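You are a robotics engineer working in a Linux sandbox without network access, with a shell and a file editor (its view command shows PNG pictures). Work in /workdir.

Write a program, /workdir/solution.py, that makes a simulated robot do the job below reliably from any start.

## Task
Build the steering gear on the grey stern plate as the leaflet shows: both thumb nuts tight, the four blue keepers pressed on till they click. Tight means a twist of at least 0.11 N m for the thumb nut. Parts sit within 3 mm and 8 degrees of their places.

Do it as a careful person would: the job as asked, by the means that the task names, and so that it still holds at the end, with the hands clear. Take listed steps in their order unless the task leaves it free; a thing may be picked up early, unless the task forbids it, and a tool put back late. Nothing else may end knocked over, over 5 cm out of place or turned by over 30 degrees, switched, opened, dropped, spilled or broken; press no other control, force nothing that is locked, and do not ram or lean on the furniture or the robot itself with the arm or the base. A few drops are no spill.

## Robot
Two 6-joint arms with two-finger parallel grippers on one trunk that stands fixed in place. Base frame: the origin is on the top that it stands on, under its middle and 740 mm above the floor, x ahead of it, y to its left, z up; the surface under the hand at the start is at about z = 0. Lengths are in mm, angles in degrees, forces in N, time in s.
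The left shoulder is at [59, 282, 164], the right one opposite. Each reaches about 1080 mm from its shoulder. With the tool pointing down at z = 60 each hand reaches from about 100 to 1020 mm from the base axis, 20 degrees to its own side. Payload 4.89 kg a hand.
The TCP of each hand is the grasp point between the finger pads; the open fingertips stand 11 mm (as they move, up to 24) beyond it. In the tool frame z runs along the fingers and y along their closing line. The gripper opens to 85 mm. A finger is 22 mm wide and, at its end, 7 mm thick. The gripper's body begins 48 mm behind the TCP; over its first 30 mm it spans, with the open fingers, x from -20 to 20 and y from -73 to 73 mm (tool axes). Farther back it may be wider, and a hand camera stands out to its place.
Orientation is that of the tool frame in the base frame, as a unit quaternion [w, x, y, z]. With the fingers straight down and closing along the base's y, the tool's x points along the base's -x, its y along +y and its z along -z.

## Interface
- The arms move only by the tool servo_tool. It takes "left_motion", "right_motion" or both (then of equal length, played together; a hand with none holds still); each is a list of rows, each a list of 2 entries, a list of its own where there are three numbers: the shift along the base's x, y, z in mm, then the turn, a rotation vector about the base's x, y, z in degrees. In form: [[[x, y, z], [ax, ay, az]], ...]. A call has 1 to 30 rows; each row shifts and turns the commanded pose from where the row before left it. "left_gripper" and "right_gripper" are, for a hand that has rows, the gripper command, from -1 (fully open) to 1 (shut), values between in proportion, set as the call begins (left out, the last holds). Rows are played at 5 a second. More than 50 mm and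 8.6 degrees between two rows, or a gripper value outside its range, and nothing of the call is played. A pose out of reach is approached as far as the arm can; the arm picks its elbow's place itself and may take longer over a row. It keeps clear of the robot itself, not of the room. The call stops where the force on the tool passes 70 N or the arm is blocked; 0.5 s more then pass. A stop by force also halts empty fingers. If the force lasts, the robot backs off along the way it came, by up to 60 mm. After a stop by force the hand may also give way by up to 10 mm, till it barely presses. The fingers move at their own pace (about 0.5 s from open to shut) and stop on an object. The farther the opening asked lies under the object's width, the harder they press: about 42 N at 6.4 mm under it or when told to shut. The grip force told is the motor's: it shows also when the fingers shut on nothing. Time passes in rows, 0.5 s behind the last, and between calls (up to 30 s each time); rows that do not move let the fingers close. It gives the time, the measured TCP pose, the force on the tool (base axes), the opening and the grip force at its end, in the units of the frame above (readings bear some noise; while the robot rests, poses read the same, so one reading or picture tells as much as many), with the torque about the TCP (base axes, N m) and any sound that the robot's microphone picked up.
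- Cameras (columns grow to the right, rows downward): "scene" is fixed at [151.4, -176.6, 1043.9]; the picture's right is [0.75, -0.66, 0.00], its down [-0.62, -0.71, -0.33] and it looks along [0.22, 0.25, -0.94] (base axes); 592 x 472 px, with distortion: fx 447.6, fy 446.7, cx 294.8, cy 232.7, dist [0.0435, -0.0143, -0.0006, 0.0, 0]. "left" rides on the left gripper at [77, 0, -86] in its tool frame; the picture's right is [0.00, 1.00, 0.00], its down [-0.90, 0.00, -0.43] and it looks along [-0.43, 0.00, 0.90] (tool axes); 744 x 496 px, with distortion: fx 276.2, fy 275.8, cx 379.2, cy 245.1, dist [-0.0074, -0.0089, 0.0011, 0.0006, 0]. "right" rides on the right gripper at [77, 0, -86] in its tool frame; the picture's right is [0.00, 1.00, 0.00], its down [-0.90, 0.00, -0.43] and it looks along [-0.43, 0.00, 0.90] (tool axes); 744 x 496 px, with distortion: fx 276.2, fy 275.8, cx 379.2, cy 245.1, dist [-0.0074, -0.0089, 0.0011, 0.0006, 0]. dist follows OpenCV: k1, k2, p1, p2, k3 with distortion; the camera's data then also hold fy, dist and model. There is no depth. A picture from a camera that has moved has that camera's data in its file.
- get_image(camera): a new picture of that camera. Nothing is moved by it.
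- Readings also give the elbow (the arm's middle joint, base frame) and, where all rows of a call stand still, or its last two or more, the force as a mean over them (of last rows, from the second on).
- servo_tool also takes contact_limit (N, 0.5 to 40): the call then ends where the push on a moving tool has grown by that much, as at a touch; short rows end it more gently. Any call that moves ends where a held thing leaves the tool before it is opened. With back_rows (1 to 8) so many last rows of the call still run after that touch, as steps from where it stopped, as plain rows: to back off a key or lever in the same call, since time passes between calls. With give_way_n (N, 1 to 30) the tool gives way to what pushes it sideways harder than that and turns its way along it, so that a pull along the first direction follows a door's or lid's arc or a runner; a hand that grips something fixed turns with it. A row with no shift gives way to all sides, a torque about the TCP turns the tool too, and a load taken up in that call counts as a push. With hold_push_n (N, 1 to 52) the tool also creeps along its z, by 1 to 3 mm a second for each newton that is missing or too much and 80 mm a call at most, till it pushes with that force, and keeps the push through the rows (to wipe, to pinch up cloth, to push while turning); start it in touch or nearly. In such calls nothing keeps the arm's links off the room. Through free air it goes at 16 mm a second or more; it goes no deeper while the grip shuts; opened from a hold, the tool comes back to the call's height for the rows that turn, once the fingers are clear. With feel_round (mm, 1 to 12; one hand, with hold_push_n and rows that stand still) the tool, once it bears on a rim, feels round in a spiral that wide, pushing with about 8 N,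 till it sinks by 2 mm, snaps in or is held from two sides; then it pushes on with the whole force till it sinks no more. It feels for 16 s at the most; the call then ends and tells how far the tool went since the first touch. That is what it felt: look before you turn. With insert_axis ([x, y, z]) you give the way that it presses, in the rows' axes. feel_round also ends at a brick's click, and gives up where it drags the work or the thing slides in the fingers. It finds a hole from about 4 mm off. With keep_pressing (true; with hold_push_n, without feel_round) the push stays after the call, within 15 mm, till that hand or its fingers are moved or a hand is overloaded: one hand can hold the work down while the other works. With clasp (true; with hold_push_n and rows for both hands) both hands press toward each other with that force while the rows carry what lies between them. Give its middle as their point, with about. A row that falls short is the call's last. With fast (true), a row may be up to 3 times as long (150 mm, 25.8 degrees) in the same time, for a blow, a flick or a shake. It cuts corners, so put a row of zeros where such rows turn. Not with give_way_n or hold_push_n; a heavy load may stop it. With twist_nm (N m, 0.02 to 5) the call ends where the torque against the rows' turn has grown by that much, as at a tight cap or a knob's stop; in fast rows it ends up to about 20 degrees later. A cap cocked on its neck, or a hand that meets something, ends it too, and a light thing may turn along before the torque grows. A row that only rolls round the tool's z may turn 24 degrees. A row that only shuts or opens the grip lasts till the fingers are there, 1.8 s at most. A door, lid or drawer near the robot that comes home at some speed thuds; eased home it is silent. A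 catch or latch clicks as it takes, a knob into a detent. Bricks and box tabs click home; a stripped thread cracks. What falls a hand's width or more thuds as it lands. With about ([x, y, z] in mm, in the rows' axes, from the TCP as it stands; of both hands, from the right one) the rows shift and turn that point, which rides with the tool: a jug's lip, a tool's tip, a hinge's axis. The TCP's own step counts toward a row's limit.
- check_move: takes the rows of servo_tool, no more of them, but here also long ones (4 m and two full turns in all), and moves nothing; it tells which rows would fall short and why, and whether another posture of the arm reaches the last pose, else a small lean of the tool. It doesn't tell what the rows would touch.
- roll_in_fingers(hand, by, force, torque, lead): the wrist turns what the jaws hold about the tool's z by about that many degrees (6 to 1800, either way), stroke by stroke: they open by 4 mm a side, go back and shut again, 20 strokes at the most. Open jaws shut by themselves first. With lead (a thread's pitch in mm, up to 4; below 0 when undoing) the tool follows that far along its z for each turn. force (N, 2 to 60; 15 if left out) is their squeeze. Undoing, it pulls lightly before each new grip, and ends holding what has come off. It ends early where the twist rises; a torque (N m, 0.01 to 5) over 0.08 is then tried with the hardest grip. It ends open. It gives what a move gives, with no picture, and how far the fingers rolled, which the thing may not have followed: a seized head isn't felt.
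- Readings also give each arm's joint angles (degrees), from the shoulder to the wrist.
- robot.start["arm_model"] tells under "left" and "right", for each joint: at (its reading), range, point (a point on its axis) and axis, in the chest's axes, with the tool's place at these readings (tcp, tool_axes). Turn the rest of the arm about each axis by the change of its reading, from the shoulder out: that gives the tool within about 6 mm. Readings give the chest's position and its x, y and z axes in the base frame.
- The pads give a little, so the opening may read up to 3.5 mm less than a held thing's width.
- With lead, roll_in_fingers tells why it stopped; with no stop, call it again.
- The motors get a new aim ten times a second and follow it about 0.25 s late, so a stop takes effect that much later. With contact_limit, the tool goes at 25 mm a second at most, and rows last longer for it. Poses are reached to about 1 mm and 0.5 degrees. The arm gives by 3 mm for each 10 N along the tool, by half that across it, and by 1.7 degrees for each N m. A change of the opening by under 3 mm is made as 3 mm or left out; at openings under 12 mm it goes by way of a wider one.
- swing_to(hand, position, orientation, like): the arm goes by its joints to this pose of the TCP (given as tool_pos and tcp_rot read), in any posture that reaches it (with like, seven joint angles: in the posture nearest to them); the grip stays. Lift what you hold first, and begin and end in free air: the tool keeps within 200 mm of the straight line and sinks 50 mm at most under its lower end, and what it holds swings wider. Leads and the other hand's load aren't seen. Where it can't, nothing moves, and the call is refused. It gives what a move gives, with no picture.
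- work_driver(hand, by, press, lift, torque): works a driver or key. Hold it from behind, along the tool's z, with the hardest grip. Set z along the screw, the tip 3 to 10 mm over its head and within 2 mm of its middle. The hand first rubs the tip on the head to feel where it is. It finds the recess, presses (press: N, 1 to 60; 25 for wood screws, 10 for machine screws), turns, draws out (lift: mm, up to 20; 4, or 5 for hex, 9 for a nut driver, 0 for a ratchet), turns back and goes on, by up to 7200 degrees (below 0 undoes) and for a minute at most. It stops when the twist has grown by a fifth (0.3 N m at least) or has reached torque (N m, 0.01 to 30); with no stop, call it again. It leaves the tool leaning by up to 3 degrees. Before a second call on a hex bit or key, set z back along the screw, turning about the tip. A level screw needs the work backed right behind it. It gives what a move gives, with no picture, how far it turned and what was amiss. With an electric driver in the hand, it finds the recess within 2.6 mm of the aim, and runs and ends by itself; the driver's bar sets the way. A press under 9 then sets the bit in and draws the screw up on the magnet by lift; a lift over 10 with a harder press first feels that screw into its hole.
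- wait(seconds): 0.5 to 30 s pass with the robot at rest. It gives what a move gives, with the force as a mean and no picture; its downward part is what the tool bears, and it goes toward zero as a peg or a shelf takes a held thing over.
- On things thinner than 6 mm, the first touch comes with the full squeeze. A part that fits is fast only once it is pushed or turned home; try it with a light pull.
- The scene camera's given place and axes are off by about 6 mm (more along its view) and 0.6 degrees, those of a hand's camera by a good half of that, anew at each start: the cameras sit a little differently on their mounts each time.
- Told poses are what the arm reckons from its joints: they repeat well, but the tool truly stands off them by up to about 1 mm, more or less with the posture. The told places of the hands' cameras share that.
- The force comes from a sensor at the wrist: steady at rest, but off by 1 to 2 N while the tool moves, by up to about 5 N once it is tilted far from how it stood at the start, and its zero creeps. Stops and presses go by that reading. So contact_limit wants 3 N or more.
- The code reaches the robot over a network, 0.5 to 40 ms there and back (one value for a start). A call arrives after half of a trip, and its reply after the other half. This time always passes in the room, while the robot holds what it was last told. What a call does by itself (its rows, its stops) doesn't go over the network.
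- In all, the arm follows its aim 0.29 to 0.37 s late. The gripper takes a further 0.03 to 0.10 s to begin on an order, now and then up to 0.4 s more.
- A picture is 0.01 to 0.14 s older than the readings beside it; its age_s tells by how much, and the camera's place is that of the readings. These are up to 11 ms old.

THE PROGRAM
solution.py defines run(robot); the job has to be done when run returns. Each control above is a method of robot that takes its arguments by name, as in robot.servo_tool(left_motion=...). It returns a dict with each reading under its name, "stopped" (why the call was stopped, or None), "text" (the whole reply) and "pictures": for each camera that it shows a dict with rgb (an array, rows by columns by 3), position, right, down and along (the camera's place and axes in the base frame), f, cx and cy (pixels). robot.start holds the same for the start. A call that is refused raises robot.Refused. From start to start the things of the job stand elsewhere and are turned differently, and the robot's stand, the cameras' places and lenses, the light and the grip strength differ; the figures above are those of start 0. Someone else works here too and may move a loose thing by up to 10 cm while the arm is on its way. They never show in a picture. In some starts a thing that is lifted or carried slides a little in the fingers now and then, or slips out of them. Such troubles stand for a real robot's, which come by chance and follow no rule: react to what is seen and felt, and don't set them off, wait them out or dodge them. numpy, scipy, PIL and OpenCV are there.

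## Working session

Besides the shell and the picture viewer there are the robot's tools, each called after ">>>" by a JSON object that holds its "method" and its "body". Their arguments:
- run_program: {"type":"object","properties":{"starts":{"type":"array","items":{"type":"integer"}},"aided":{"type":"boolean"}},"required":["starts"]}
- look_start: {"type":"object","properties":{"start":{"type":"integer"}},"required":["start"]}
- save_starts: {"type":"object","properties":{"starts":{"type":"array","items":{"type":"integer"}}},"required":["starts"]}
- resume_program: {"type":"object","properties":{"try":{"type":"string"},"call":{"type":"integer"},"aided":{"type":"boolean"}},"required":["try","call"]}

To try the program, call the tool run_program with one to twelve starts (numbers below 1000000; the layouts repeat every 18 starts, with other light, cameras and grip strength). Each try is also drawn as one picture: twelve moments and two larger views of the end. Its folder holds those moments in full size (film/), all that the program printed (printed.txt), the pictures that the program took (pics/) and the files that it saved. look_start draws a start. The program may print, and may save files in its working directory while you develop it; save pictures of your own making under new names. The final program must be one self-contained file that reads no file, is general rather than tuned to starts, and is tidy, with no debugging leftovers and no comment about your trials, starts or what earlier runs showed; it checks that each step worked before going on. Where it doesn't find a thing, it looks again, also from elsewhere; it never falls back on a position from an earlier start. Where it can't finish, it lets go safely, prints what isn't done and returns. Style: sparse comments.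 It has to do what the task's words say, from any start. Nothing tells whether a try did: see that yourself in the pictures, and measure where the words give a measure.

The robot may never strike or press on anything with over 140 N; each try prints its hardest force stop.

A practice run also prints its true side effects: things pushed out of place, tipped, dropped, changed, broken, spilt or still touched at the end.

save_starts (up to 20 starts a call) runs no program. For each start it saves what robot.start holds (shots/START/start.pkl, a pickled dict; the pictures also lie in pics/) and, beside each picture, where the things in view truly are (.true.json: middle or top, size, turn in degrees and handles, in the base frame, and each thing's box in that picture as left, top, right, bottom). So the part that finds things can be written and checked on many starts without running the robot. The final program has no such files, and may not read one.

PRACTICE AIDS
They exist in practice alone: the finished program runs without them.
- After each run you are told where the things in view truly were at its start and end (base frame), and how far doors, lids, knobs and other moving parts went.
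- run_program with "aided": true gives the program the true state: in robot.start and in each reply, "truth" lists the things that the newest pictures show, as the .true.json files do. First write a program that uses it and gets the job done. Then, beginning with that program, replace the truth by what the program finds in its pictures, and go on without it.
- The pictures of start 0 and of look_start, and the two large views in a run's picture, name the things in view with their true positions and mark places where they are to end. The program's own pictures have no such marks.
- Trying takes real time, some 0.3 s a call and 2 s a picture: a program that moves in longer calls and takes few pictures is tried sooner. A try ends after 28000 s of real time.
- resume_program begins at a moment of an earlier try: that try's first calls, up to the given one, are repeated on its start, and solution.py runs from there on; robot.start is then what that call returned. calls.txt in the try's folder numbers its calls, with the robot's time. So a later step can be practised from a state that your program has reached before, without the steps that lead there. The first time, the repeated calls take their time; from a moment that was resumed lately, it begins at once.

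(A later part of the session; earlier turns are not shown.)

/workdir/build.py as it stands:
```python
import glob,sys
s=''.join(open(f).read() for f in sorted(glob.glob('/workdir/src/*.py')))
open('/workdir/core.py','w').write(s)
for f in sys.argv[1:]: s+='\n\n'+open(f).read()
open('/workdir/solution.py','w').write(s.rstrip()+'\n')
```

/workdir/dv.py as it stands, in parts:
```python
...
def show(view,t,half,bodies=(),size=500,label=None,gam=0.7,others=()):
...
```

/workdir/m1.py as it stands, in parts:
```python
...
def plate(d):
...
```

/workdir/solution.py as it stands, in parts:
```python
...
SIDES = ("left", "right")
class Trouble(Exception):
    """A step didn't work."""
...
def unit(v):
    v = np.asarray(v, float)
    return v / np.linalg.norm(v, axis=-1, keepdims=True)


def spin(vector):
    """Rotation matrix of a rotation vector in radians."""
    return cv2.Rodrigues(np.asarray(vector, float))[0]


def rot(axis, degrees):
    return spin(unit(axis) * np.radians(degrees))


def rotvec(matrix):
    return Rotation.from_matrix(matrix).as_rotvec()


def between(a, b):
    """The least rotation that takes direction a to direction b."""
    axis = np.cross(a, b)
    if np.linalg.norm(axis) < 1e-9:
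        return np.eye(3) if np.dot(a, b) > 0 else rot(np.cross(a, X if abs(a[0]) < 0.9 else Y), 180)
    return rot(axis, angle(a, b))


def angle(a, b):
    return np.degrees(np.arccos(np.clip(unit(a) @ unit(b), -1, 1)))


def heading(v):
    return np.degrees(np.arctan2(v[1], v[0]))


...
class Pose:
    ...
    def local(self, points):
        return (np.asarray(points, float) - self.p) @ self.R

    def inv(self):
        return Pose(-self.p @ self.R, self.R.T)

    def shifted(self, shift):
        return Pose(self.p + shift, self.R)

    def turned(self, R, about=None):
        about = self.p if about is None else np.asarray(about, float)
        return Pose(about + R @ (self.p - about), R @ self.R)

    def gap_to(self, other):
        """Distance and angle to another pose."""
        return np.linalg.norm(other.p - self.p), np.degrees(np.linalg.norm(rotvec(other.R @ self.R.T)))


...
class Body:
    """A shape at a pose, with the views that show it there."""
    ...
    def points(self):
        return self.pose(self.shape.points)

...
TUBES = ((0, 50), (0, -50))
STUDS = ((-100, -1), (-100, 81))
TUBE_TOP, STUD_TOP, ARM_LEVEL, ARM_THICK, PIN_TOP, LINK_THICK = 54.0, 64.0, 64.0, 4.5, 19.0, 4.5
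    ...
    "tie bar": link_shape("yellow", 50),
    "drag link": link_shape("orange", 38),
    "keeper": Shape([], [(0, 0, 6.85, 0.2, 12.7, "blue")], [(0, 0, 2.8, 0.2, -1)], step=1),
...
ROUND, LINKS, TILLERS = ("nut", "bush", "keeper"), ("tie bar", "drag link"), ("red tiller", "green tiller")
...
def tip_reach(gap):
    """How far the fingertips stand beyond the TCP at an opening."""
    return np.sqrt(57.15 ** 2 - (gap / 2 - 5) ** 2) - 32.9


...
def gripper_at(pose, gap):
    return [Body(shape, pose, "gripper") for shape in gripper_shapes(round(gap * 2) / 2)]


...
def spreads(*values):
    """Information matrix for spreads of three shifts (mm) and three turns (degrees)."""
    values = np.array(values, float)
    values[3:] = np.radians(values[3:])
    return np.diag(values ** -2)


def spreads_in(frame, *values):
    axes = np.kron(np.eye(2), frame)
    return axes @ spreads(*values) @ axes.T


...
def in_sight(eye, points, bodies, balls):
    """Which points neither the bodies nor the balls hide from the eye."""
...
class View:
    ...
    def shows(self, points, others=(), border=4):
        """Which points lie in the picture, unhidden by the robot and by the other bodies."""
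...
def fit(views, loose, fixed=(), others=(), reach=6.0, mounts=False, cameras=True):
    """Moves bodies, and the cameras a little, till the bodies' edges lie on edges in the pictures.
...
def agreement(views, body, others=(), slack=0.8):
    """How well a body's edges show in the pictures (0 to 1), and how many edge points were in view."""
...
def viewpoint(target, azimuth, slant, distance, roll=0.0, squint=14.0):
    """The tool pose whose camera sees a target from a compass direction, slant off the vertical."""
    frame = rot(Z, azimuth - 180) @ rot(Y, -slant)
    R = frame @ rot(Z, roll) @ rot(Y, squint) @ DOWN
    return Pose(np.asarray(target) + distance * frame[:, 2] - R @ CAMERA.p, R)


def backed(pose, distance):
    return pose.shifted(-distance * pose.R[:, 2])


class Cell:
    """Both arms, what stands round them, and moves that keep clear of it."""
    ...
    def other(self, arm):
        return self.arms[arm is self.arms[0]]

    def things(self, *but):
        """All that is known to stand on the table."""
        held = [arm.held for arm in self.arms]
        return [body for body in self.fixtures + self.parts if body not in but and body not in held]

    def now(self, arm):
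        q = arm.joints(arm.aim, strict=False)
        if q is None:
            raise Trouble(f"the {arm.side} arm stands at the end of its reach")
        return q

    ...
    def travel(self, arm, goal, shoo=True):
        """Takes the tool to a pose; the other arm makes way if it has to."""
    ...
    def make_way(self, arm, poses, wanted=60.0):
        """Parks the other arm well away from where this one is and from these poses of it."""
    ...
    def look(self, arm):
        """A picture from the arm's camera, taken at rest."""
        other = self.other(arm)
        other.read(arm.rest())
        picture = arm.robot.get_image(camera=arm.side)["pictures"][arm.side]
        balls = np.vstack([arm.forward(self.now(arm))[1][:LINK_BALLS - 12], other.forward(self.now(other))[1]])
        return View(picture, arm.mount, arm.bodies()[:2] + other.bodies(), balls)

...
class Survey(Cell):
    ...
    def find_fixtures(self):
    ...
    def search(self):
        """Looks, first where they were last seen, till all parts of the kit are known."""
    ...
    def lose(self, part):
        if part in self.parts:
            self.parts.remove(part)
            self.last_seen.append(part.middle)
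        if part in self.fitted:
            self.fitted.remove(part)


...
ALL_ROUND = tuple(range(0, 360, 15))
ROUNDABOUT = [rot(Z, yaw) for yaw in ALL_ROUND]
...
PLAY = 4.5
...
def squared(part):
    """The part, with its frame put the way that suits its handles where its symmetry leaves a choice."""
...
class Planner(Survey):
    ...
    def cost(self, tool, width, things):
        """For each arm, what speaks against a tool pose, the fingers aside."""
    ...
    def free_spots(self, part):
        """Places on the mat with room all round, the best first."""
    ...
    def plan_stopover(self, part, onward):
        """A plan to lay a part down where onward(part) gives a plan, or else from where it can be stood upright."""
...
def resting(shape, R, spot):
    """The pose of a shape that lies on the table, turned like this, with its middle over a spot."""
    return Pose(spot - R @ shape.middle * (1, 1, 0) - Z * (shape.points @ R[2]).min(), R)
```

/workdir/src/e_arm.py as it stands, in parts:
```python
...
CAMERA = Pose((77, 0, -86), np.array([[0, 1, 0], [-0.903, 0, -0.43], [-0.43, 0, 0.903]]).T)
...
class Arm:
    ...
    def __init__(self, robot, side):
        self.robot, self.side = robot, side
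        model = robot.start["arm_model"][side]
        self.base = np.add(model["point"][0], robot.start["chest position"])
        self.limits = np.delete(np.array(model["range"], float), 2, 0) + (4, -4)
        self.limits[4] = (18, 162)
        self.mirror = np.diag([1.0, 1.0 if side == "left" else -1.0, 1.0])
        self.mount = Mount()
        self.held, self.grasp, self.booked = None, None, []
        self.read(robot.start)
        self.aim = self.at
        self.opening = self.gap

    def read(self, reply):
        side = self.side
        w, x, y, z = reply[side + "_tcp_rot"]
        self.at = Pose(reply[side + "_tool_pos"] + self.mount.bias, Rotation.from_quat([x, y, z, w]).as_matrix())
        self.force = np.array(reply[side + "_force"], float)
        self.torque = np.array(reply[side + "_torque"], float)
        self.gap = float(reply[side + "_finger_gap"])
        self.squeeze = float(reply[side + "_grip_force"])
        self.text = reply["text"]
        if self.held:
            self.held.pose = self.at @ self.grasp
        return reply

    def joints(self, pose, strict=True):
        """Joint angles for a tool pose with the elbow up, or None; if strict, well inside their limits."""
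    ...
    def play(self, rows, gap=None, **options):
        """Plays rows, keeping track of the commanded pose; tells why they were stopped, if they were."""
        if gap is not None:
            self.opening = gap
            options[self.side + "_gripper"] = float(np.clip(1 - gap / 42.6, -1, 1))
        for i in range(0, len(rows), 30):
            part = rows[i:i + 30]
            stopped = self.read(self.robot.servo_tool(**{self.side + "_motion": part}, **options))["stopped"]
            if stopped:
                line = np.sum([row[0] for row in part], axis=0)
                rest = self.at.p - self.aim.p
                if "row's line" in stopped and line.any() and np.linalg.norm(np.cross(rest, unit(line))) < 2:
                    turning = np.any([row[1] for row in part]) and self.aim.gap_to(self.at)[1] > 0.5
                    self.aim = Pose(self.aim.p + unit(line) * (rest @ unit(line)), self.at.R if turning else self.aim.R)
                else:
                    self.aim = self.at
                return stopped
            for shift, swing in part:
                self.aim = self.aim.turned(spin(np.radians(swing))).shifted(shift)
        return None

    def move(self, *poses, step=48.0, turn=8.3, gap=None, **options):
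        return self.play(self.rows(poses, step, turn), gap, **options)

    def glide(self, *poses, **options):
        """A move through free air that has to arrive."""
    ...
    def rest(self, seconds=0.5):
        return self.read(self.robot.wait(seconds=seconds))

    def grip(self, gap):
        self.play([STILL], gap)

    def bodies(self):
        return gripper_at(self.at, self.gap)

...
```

```bash
cd /workdir; python3 - <<'E'
p='/workdir/src/e_arm.py'; s=open(p).read()
s=s.replace('''    def bodies(self):
        return gripper_at''','''    def steer(self, pose):
        """Brings the measured pose close to this one, in free air."""
        self.glide(pose.shifted(self.drift()), step=8)
        for _ in range(4):
            self.rest()
            error, twist = pose.p - self.at.p, rotvec(pose.R @ self.at.R.T)
            if np.hypot(*error[:2]) < 0.13 and abs(error[2]) < 0.4 and np.linalg.norm(twist) < 0.004:
                return
            self.move(self.aim.turned(spin(0.8 * twist)).shifted(0.8 * error))

    def drift(self):
        return np.clip(self.aim.p - self.at.p, -0.3, 0.3) * 0.5

    def feel(self, shift, step, limit):
        """Moves straight on till the push has grown by limit; tells whether it has."""
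        stopped = self.move(self.aim.shifted(shift), step=step, contact_limit=limit)
        if stopped and "as much as was asked" not in stopped:
            raise Trouble(f"the {self.side} arm was stopped: {stopped}")
        return bool(stopped)

    def bodies(self):
        return gripper_at''')
open(p,'w').write(s)
E
cat > src/j_hands.py <<'E'


# ---------------------------------------------------------------- picking up and laying down

class Hands(Planner):
    """Picks parts up, lays them down and watches them in the fingers."""

    def confirm(self, view, part):
        """Raises Trouble where the view shows that the part, or a loose one near it, has been moved."""
        moved = []
        for body in self.things(*self.fixtures, *self.fitted):
            if np.linalg.norm(body.middle - part.middle) < 110 + body.shape.radius:
                others = self.things(body)
                trial = Body(body.shape, body.pose)
                fit([view], [(trial, spreads(1.2, 1.2, 0.5, 1.5, 1.5, 2))], others=others, reach=5, cameras=False)
                score, count = agreement([view], trial, others, slack=1.0)
                if count > 40 and score < (0.5 if body is part else 0.38):
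                    moved.append(body)
        for body in moved:
            self.lose(body)
        if moved:
            raise Trouble(f"the {moved[0].name} isn't where it was")

    def pick(self, part, plan):
        arm = plan.arm
        arm.grip(plan.opening)
        try:
            self.make_way(arm, [backed(part.pose @ plan.tool, back) for back in (90, 0)], 30)
            self.travel(arm, backed(part.pose @ plan.tool, 90))
        except Trouble:
            self.spurned.append((arm, part.pose @ plan.tool))
            raise
        views = []
        for back in (90, 32):
            arm.glide(backed(part.pose @ plan.tool, back), step=25)
            views.append(self.look(arm))
            self.confirm(views[-1], part)
            fit(part.views + views, [(part, spreads(1.5, 1.5, 0.5, 0.7, 0.7, 3))], others=self.things(part), reach=4)
        fit(views[-1:], [(part, spreads(0.5, 0.5, 0.1, 0.1, 0.1, 0.5))], others=self.things(part), reach=3, cameras=False)
        tool = part.pose @ plan.tool
        arm.steer(backed(tool, 27))
        early = arm.feel(23 * tool.R[:, 2], 4, 4) or arm.feel(4 * tool.R[:, 2], 1, 3)
        if early:
            arm.move(backed(arm.aim, 0.6))
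            if np.linalg.norm(arm.at.p - tool.p) > 2.8:
                arm.move(backed(tool, 40), step=10)
                self.spurned.append((arm, tool))
                self.lose(part)
                raise Trouble(f"the fingers met something on the way to the {part.name}")
        arm.grip(0)
        arm.held, arm.width, arm.taken = part, plan.width, part.pose
        arm.grasp = plan.tool.inv().shifted(arm.at.local(tool.p) * (1, 0, 1))
        arm.glide(arm.aim.shifted(Z * 6), step=2)
        arm.glide(arm.aim.shifted(Z * 30), step=10)
        if not arm.holds():
            raise Trouble(f"the {part.name} isn't in the fingers")

    def release(self, arm):
        """Opens the fingers and draws the hand back."""
        arm.held = None
        arm.grip(arm.width + 2 * PLAY)
        arm.move(backed(arm.aim, 12), step=4)
        arm.move(backed(arm.aim, 23), step=12)

    def lay_down(self, arm, goal):
        part = arm.held
        tool = goal @ arm.grasp.inv()
        self.travel(arm, tool.shifted(Z * 25))
        if not arm.feel(-Z * 17, 4, 4) and arm.feel(-Z * 14, 1, 3):
            arm.move(arm.aim.shifted(Z * 0.3))
        self.release(arm)
        self.lose(part)

    def set_aside(self, arm):
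        """Lays what the arm holds on a free spot, the way up that it was found."""
        part, self.costs = arm.held, {}
        goals = [resting(part.shape, turn @ arm.taken.R, spot).shifted(Z * 3)
                 for spot in self.free_spots(part) for turn in ROUNDABOUT[::3]]
        costs = [self.cost(goal @ arm.grasp.inv(), arm.width, self.things())[self.arms.index(arm)] for goal in goals]
        self.lay_down(arm, goals[np.argmin(costs)])

    def recover(self):
        """After trouble: takes note of what has left the fingers, lays down what hasn't, and lifts the hands."""
        for arm in self.arms:
            arm.rest()
            arm.aim, arm.booked = arm.at, []
            if arm.held and not arm.holds():
                self.lose(arm.held)
                arm.held = None
                arm.grip(arm.width + 2 * PLAY)
            arm.move(arm.aim.shifted(Z * np.clip(150 - arm.aim.p[2], 0, 80)), step=10)
        for arm in self.arms:
            if arm.held:
                self.set_aside(arm)

    def post_watcher(self, arm, target, marks, tools):
        """Takes the other arm to where its camera sees the marks round a target, clear of these poses of this arm."""
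        watcher = self.other(arm)
        hand = gripper_at(tools[0], arm.gap)
        sight = unit(tools[0](CAMERA.p) - target)
        choices = []
        for azimuth, slant in itertools.product(range(0, 360, 15), (45, 58, 68)):
            way = rot(Z, azimuth) @ rot(Y, slant) @ Z
            seen = in_sight(target + 180 * way, marks, hand + self.things(*self.fitted), np.zeros((0, 4))).mean()
            merit = seen + 0.6 * np.linalg.norm(np.cross(way, sight)[:2]) + 0.5 * abs(np.cross(way, sight)[2])
            choices += [(merit - distance / 250, viewpoint(target, azimuth, slant, distance, roll, squint))
                        for distance in (150, 185, 230) for roll in range(0, 360, 45) for squint in (2, 25)]
        watcher.grip(20)
        arm.booked = [q for q in (arm.joints(tool, strict=False) for tool in tools) if q is not None]
        here, ranked = self.now(watcher), []
        for merit, pose in choices:
            q = watcher.joints(pose)
            if q is not None:
                ranked.append((merit - np.abs(q - here).sum() / 2500 - 0.1 * ((q[4] - 90) / 70) ** 2, q, pose))
        ranked.sort(key=lambda choice: -choice[0])
        tries = 0
        for i in range(0, len(ranked), 40):
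            batch = ranked[i:i + 40]
            for (_, _, pose), room in zip(batch, self.room(watcher, [q for _, q, _ in batch])):
                if room > 12 and tries < 6:
                    tries += 1
                    try:
                        self.travel(watcher, pose, shoo=False)
                        arm.booked = []
                        return
                    except Trouble:
                        break
        raise Trouble("the other hand finds no place to watch from")

    def measure(self, part, supports, spread, reach):
        """Fits a part and what it goes on to a picture from each hand; tells how well it shows."""
        views = [self.look(arm) for arm in self.arms]
        loose = [(part, spread)] + [(body, spreads(0.6, 0.6, 0.2, 0.3, 0.3, 1 + 4 * (body.name in TILLERS))) for body in supports]
        others = self.things(part, self.plate, *supports)
        fit(views, loose, [self.plate], others, reach)
        part.views = views
        for arm in self.arms:
            if arm.held is part:
                arm.grasp = arm.at.inv() @ part.pose
        return agreement(views, part, self.things(), slack=1.0)[0]
E
cat > src/k_build.py <<'E'


# ---------------------------------------------------------------- building

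class Seat:
    """A place for a part: where it lies on the plate, and how far above it the part starts to go in."""

    def __init__(self, kind, at, entry, steepest, push, yaws=(0,), on=()):
        self.kind, self.at, self.entry, self.steepest, self.push, self.yaws = kind, at, entry, steepest, push, yaws
        self.on, self.part = on, None

    def pins(self):
        """Where the things that it goes on have their pins, shafts or holes."""
        return np.array([seat.part.pose(point) for seat, point in self.on])

    def pose(self, plate):
        pose = Pose(plate(self.at), rot(Z, heading(plate.R[:, 0])))
        if self.on:
            pose.p[:2] = self.pins().mean(0)[:2]
        if self.kind == "horn":
            pose.R = rot(Z, heading(self.on[0][0].part.pose.R[:, 0]))
        if self.kind in LINKS:
            pose.R = rot(Z, heading(np.subtract(*self.pins())))
        return pose


def leaflet_steps():
    servo = Seat("servo", (-100, 40, 12), 16, 22, 8)
    nuts = [Seat("nut", (*at, 51), 13, 2, 0, ALL_ROUND) for at in STUDS]
    bushes = [Seat("bush", (*at, 36), 18, 12, 12, ALL_ROUND) for at in TUBES]
    red, green = [Seat(kind, (*at, ARM_LEVEL), 33, 65, 5, on=[(bush, (0, 0, 28))])
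                  for kind, at, bush in zip(TILLERS, TUBES, bushes)]
    horn = Seat("horn", (-100, 26, ARM_LEVEL), 12, 12, 12, on=[(servo, (0, -14, 64))])
    pins = [(red, (-40, 0, 16)), (green, (-40, 0, 16)), (green, (-70, 0, 16)), (horn, (30, 0, 16))]
    level = ARM_LEVEL + ARM_THICK
    links = [Seat("tie bar", (-40, 0, level), 14.5, 12, 4, (0, 180), pins[:2]),
             Seat("drag link", (-70, -12, level), 14.5, 12, 4, (0, 180), pins[2:])]
    keepers = [Seat("keeper", (0, 0, level + LINK_THICK), 10, 12, 30, ALL_ROUND, [pin]) for pin in pins]
    return [servo, *nuts, *bushes, red, green, horn, *links, *keepers]


class Builder(Hands):
    def fetch(self, seat):
        """Takes a part for a seat in a grasp that serves there, by way of the mat if it has to."""
        for _ in range(4):
            self.search()
            goal = seat.pose(self.plate.pose)
            parts = [squared(part) for part in self.things(*self.fitted) if part.name == seat.kind]
            if not parts:
                raise Trouble(f"no {seat.kind} is in sight")

            def onward(body):
                return self.plan(body, goal, seat.yaws, seat.steepest, self.things(part))

            plans = []
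            for part in parts:
                self.costs = {}
                plans.append((onward(part), part))
            plan, part = max(plans, key=lambda pair: pair[0].score if pair[0] else -np.inf)
            if plan:
                self.pick(part, plan)
                return plan
            self.costs = {}
            plan = self.plan_stopover(part, onward)
            if not plan:
                raise Trouble(f"the {seat.kind} can't be gripped where it lies")
            self.pick(part, plan)
            self.lay_down(plan.arm, plan.goal)
        raise Trouble(f"the {seat.kind} doesn't come to lie well")

    def aim_for(self, seat, near):
        """The seat's pose, turned as near to a pose as the part's symmetry allows."""
        goal = seat.pose(self.plate.pose)
        if seat.kind in ROUND:
            return Pose(goal.p, between(near.R[:, 2], Z) @ near.R)
        return min((goal.turned(rot(Z, yaw)) for yaw in seat.yaws), key=lambda pose: pose.gap_to(near)[1])

    def line_up(self, seat, plan):
        """Brings the held part to just above its seat, by what both cameras show."""
        arm, part = plan.arm, plan.arm.held
        supports = [other.part for other, _ in seat.on]
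        tool = plan.goal @ arm.grasp.inv()
        high = 60 if seat.kind == "servo" else seat.entry + 14
        tools = [tool.shifted(Z * high), tool, backed(tool, 40), tool.shifted(Z * (high + 15))]
        self.make_way(arm, tools, 30)
        self.travel(arm, tools[0])
        marks = np.vstack([plan.goal.shifted(Z * rise)(part.shape.points[::25]) for rise in (seat.entry, high)])
        self.post_watcher(arm, marks.mean(0), marks, tools)
        score = self.measure(part, supports, spreads_in(arm.at.R, 2.5, 0.8, 2.5, 1.5, 6, 2), 8)
        for attempt in range(4):
            if score < 0.45 or not arm.holds():
                raise Trouble(f"the {part.name} doesn't sit well in the fingers")
            tool = self.aim_for(seat, part.pose).shifted(Z * (seat.entry + 2.5)) @ arm.grasp.inv()
            arm.glide(Pose(np.r_[tool.p[:2], max(tool.p[2], arm.aim.p[2])], tool.R), step=8, turn=3)
            arm.steer(tool)
            score = self.measure(part, supports, spreads_in(arm.at.R, 1, 1, 1, 1, 3, 1), 4)
            off, askew = part.pose.gap_to(self.aim_for(seat, part.pose).shifted(Z * (seat.entry + 2.5)))
            if off < 0.7 and askew < 1.5:
                return

    def height(self, seat, part):
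        return part.pose.p[2] - self.plate.pose(seat.at)[2]

    def enter(self, arm, seat):
        """Finds the way in, tapping round about where the part meets a rim."""
        part = arm.held
        tool = self.aim_for(seat, part.pose).shifted(Z * (seat.entry + 1.5)) @ arm.grasp.inv()
        taps = [(0, 0)] + [(0.45, 60 * i) for i in range(6)] + [(0.9, 30 + 40 * i) for i in range(9)]
        for radius, yaw in taps:
            arm.steer(tool.shifted(rot(Z, yaw) @ X * radius))
            if not arm.feel(-Z * 5, 0.6, 3.5) or self.height(seat, part) < seat.entry - 2.2:
                return
            arm.move(arm.aim.shifted(Z * 2))
        raise Trouble(f"the {part.name} doesn't go in")

    def push_home(self, arm, seat):
        part = arm.held
        for _ in range(5):
            arm.feel(-Z * max(0.5, self.height(seat, part) - 1), 1.5, 6)
            if self.height(seat, part) < 1.5:
                break
        arm.feel(-Z * (2 + seat.push / 3), 0.7, max(3, seat.push))

    def screw(self, arm, seat):
        part = arm.held
        arm.steer(self.aim_for(seat, part.pose).shifted(Z * (seat.entry + 1.5)) @ arm.grasp.inv())
        arm.feel(-Z * 14, 0.6, 3.5)
        self.make_way(arm, [arm.aim.turned(rot(Z, yaw)) for yaw in (0, 60, -60, 120, -120)], 30)
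        for _ in range(8):
            arm.read(arm.robot.roll_in_fingers(hand=arm.side, by=1080, force=15, torque=0.15, lead=0.7))
            arm.aim = arm.at
            if "twist" in arm.text:
                break

    def fit_part(self, seat):
        plan = self.fetch(seat)
        arm, part = plan.arm, plan.arm.held
        self.line_up(seat, plan)
        if seat.kind == "nut":
            self.screw(arm, seat)
        else:
            self.enter(arm, seat)
            self.push_home(arm, seat)
        arm.move(arm.at)
        self.release(arm)
        part.pose = self.aim_for(seat, part.pose)
        score = self.measure(part, [other.part for other, _ in seat.on], spreads(1, 1, 3, 1, 1, 4), 6)
        off, askew = part.pose.gap_to(self.aim_for(seat, part.pose))
        print(seat.kind, round(score, 2), round(off, 2), round(askew, 1), round(self.height(seat, part), 2))
        seat.part = part
        self.fitted.append(part)

    def build(self, count=14):
        self.find_fixtures()
        for seat in leaflet_steps()[:count]:
            for attempt in range(3):
                try:
                    self.fit_part(seat)
                    break
                except Trouble as trouble:
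                    print(trouble)
                    self.recover()
            else:
                return
E
python3 - <<'E'
p='/workdir/src/e_arm.py'; s=open(p).read()
s=s.replace('''        self.held, self.grasp, self.booked = None, None, []
''','''        self.held, self.grasp, self.width, self.taken, self.booked = None, None, 0.0, None, []
''')
s=s.replace('''    def steer(self''','''    def holds(self):
        return max(1.0, self.width - 5) < self.gap < self.width + 2.5

    def steer(self''')
open(p,'w').write(s)
E
cat > dev_log.py <<'E'
import pickle,time,sys,traceback,re
np.set_printoptions(precision=2,suppress=True,linewidth=200)
LOG=open('log.txt','w'); B=None; NCALL=[0]; T=[0.0]
def log(*a): print(*a,file=LOG,flush=True)
def rel(p): return B.plate.pose.local(p) if B is not None and hasattr(B,'plate') else p
def callers():
    f=sys._getframe(2); out=[]
    while f:
        if f.f_code.co_name not in ('play','move','read','rest','<listcomp>','<genexpr>','wrapped','look','look_'): out.append(f.f_code.co_name)
        f=f.f_back
    return '<'.join(out[:2])
class Spy:
    def __init__(s,r): s.r=r; s.start=r.start; s.Refused=r.Refused
    def __getattr__(s,n):
        def wrapped(**k):
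            rep=getattr(s.r,n)(**k); NCALL[0]+=1
            if 'time_s' in rep: T[0]=rep['time_s']
            if n in('servo_tool','roll_in_fingers','wait','swing_to'):
                who=callers()
                side=k.get('hand') or ('left' if 'left_motion' in k else 'right' if 'right_motion' in k else None)
                if side is None:
                    f=sys._getframe(1); side=f.f_locals['self'].side if 'self' in f.f_locals and hasattr(f.f_locals['self'],'side') else 'left'
                arm=B.arms[SIDES.index(side)]
                p=np.array(rep[side+'_tool_pos'])+arm.mount.bias
                extra=[l for l in rep['text'].split('\n') if not re.match(r'(left|right)_|time_s|chest|stopped',l) and l.strip()]
                log(f"#{NCALL[0]} {T[0]:.0f}s {side[0]} {n[:4]} {who} p{rel(p)} F{np.array(rep[side+'_force'])} T{np.array(rep[side+'_torque'])} g{rep[side+'_finger_gap']}/{rep[side+'_grip_force']}",(rep['stopped'] or '')[:90].replace('the force on the tool changed by as much as was asked','TOUCH').split(';')[0],' '.join(extra)[:500])
            return rep
        return wrapped
def pack(v):
    return dict(jpg=v.rgb,told=(v.told.p,v.told.R),focus=v.focus,centre=v.centre,dist=v.dist,own=v.own,side=v.side,error=v.mount.error.copy(),bias=v.mount.bias.copy(),balls=v.balls,hands=v.hands,grey=v.mount.grey)
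_look=Cell.look
def look_(self,arm):
    v=_look(self,arm); v.side=arm.side; v.hands=[(a.at.p,a.at.R,a.gap) for a in (arm,self.other(arm))]; return v
Cell.look=look_
def scene(self): return [(b.name,b.pose.p.copy(),b.pose.R.copy()) for b in self.fixtures+self.parts]
NM=[0]
_measure=Hands.measure
def measure(self,part,supports,*a,**k):
    before=scene(self); p0=part.pose; s0=[b.pose for b in supports]
    r=_measure(self,part,supports,*a,**k); NM[0]+=1
    pickle.dump(dict(views=[pack(v) for v in part.views],before=before,after=scene(self),part=(self.fixtures+self.parts).index(part),supports=[(self.fixtures+self.parts).index(b) for b in supports]),open(f'm{NM[0]:02d}.pkl','wb'))
    log(f'MEASURE m{NM[0]:02d}',part.name,np.round(r,2),'at',rel(part.pose.p),'moved',part.pose.p-p0.p,np.degrees(rotvec(part.pose.R@p0.R.T)),'tilt',round(angle(part.pose.R[:,2],Z),1),'sup',[(rel(b.pose.p),round(heading(b.pose.R[:,0])-heading(self.plate.pose.R[:,0]),1) if b.name not in ROUND else '') for b in supports],'own',[v.own[:3] for v in part.views])
    return r
Hands.measure=measure
_confirm=Hands.confirm
def confirm(self,view,part):
    out=[]
    for body in self.things(*self.fixtures,*self.fitted):
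        if np.linalg.norm(body.middle-part.middle)<110+body.shape.radius:
            others=self.things(body); t=Body(body.shape,body.pose)
            fit([view],[(t,spreads(1.2,1.2,0.5,1.5,1.5,2))],others=others,reach=5,cameras=False)
            sc,n=agreement([view],t,others,slack=1.0); out.append(f"{'*'*(body is part)}{body.name[:4]} {sc:.2f}/{n} d{np.linalg.norm(t.middle-body.middle):.1f}")
    log('CONFIRM',*out); NM[0]+=1
    pickle.dump(dict(views=[pack(view)],before=scene(self),after=scene(self),part=(self.fixtures+self.parts).index(part),supports=[]),open(f'c{NM[0]:02d}.pkl','wb'))
    return _confirm(self,view,part)
Hands.confirm=confirm
_pick=Hands.pick
def pick(self,part,plan):
    a,b=part.pose@plan.tool,plan.goal@plan.tool
    log(f'PICK {part.name} at {rel(part.pose.p)} {plan.arm.side} lean {angle(a.R[:,2],-Z):.0f}/{angle(b.R[:,2],-Z):.0f} score {plan.score:.2f} tip {plan.tool((0,0,tip_reach(plan.width)))} to {rel(plan.goal.p)} cpu {time.process_time():.0f}')
    return _pick(self,part,plan)
Hands.pick=pick
_find=find_parts
def find_parts(views,known,wanted,low,high):
    r=_find(views,known,wanted,low,high); log('FIND',len(views),wanted,[(b.name[:4],round(float(s),2),rel(b.middle).round(),round(angle(b.pose.R[:,2],Z))) for b,s in r])
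    if len(views)<8 or len(r)<sum(wanted.values()):
        NM[0]+=1; pickle.dump(dict(views=[pack(v) for v in views],before=scene(B),wanted=wanted,low=low,high=high),open(f'f{NM[0]:02d}.pkl','wb'))
    return r
_print=print
def print(*a,**k):
    _print(*a,**k)
    if 'file' not in k: log('PRINT',*a)
def dev_run(robot,job):
    global B
    B=Builder(Spy(robot))
    try: job(B)
    except Exception: log(traceback.format_exc()); _print(traceback.format_exc()[-600:])
    _print('calls',NCALL[0],'time',T[0],'cpu',round(time.process_time()))
E
cat > dev2.py <<'E'
def run(robot): dev_run(robot,lambda b:b.build(5))
E
python3 build.py dev_log.py dev2.py; python3 -c "import ast;ast.parse(open('solution.py').read())"
```

```text
(no output)
```

>>> {"method": "run_program", "body": {"starts": [0]}}

```text
start 0: the program ran to its end; ended at 779 s after 539 calls; force stops 0; side effects: none; picture: runs/012_start0/film.png
truly, at the start (base frame, mm): steering servo middle [166.0, -225.0, 32.0], turned -92.0 degrees; rudder bush middle [454.0, -3.0, 14.0], turned 112.0 degrees; rudder bush middle [394.0, -25.0, 14.0], turned 23.0 degrees; red tiller middle [352.0, 324.0, 7.0], turned 81.0 degrees; green tiller middle [476.0, -219.0, 7.0], turned 0.0 degrees; servo horn middle [534.0, -123.0, 10.0], turned 177.0 degrees; tie bar middle [505.0, 70.0, 14.0], turned -90.0 degrees; drag link middle [454.0, 76.0, 14.0], turned -91.0 degrees; thumb nut middle [145.0, 294.0, 11.0], turned -40.0 degrees; thumb nut middle [486.0, -61.0, 11.0], turned 154.0 degrees; link keeper middle [210.0, 134.0, 7.0], turned -88.0 degrees; link keeper middle [465.0, 224.0, 7.0], turned -77.0 degrees; link keeper middle [374.0, -244.0, 7.0], turned 174.0 degrees; link keeper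 middle [436.0, 175.0, 7.0], turned -3.0 degrees; leaflet middle [667.0, 31.0, 133.0], turned -89.0 degrees; fore deck middle [535.0, 441.0, 9.0], turned -90.0 degrees
truly, at the end (base frame, mm): steering servo middle [270.0, 110.0, 45.0], turned -90.0 degrees; rudder bush middle [370.0, 120.0, 50.0], turned 79.0 degrees; rudder bush middle [370.0, 20.0, 50.0], turned -10.0 degrees; red tiller middle [352.0, 324.0, 7.0], turned 81.0 degrees; green tiller middle [476.0, -219.0, 7.0], turned 0.0 degrees; servo horn middle [534.0, -123.0, 10.0], turned 177.0 degrees; tie bar middle [505.0, 70.0, 14.0], turned -90.0 degrees; drag link middle [454.0, 76.0, 14.0], turned -91.0 degrees; thumb nut middle [270.0, 151.0, 63.0], turned -77.0 degrees; thumb nut middle [270.0, 69.0, 67.0], turned 177.0 degrees; link keeper middle [210.0, 134.0, 7.0], turned -88.0 degrees; link keeper middle [465.0, 224.0, 7.0], turned -77.0 degrees; link keeper middle [374.0, -244.0, 7.0], turned 174.0 degrees; link keeper middle [436.0, 175.0, 7.0], turned -3.0 degrees; leaflet middle [667.0, 31.0, 133.0], turned -89.0 degrees; wheelhouse roof middle [280.0, 390.0, 12.0], turned -90.0 degrees
servo 0.84 0.47 0.1 0.47
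nut 0.81 5.22 0.7 5.2
nut 0.81 1.43 1.3 1.37
bush 0.83 0.8 1.1 -0.58
bush 0.83 1.04 0.7 -0.63
calls 539 time 778.6 cpu 65
```

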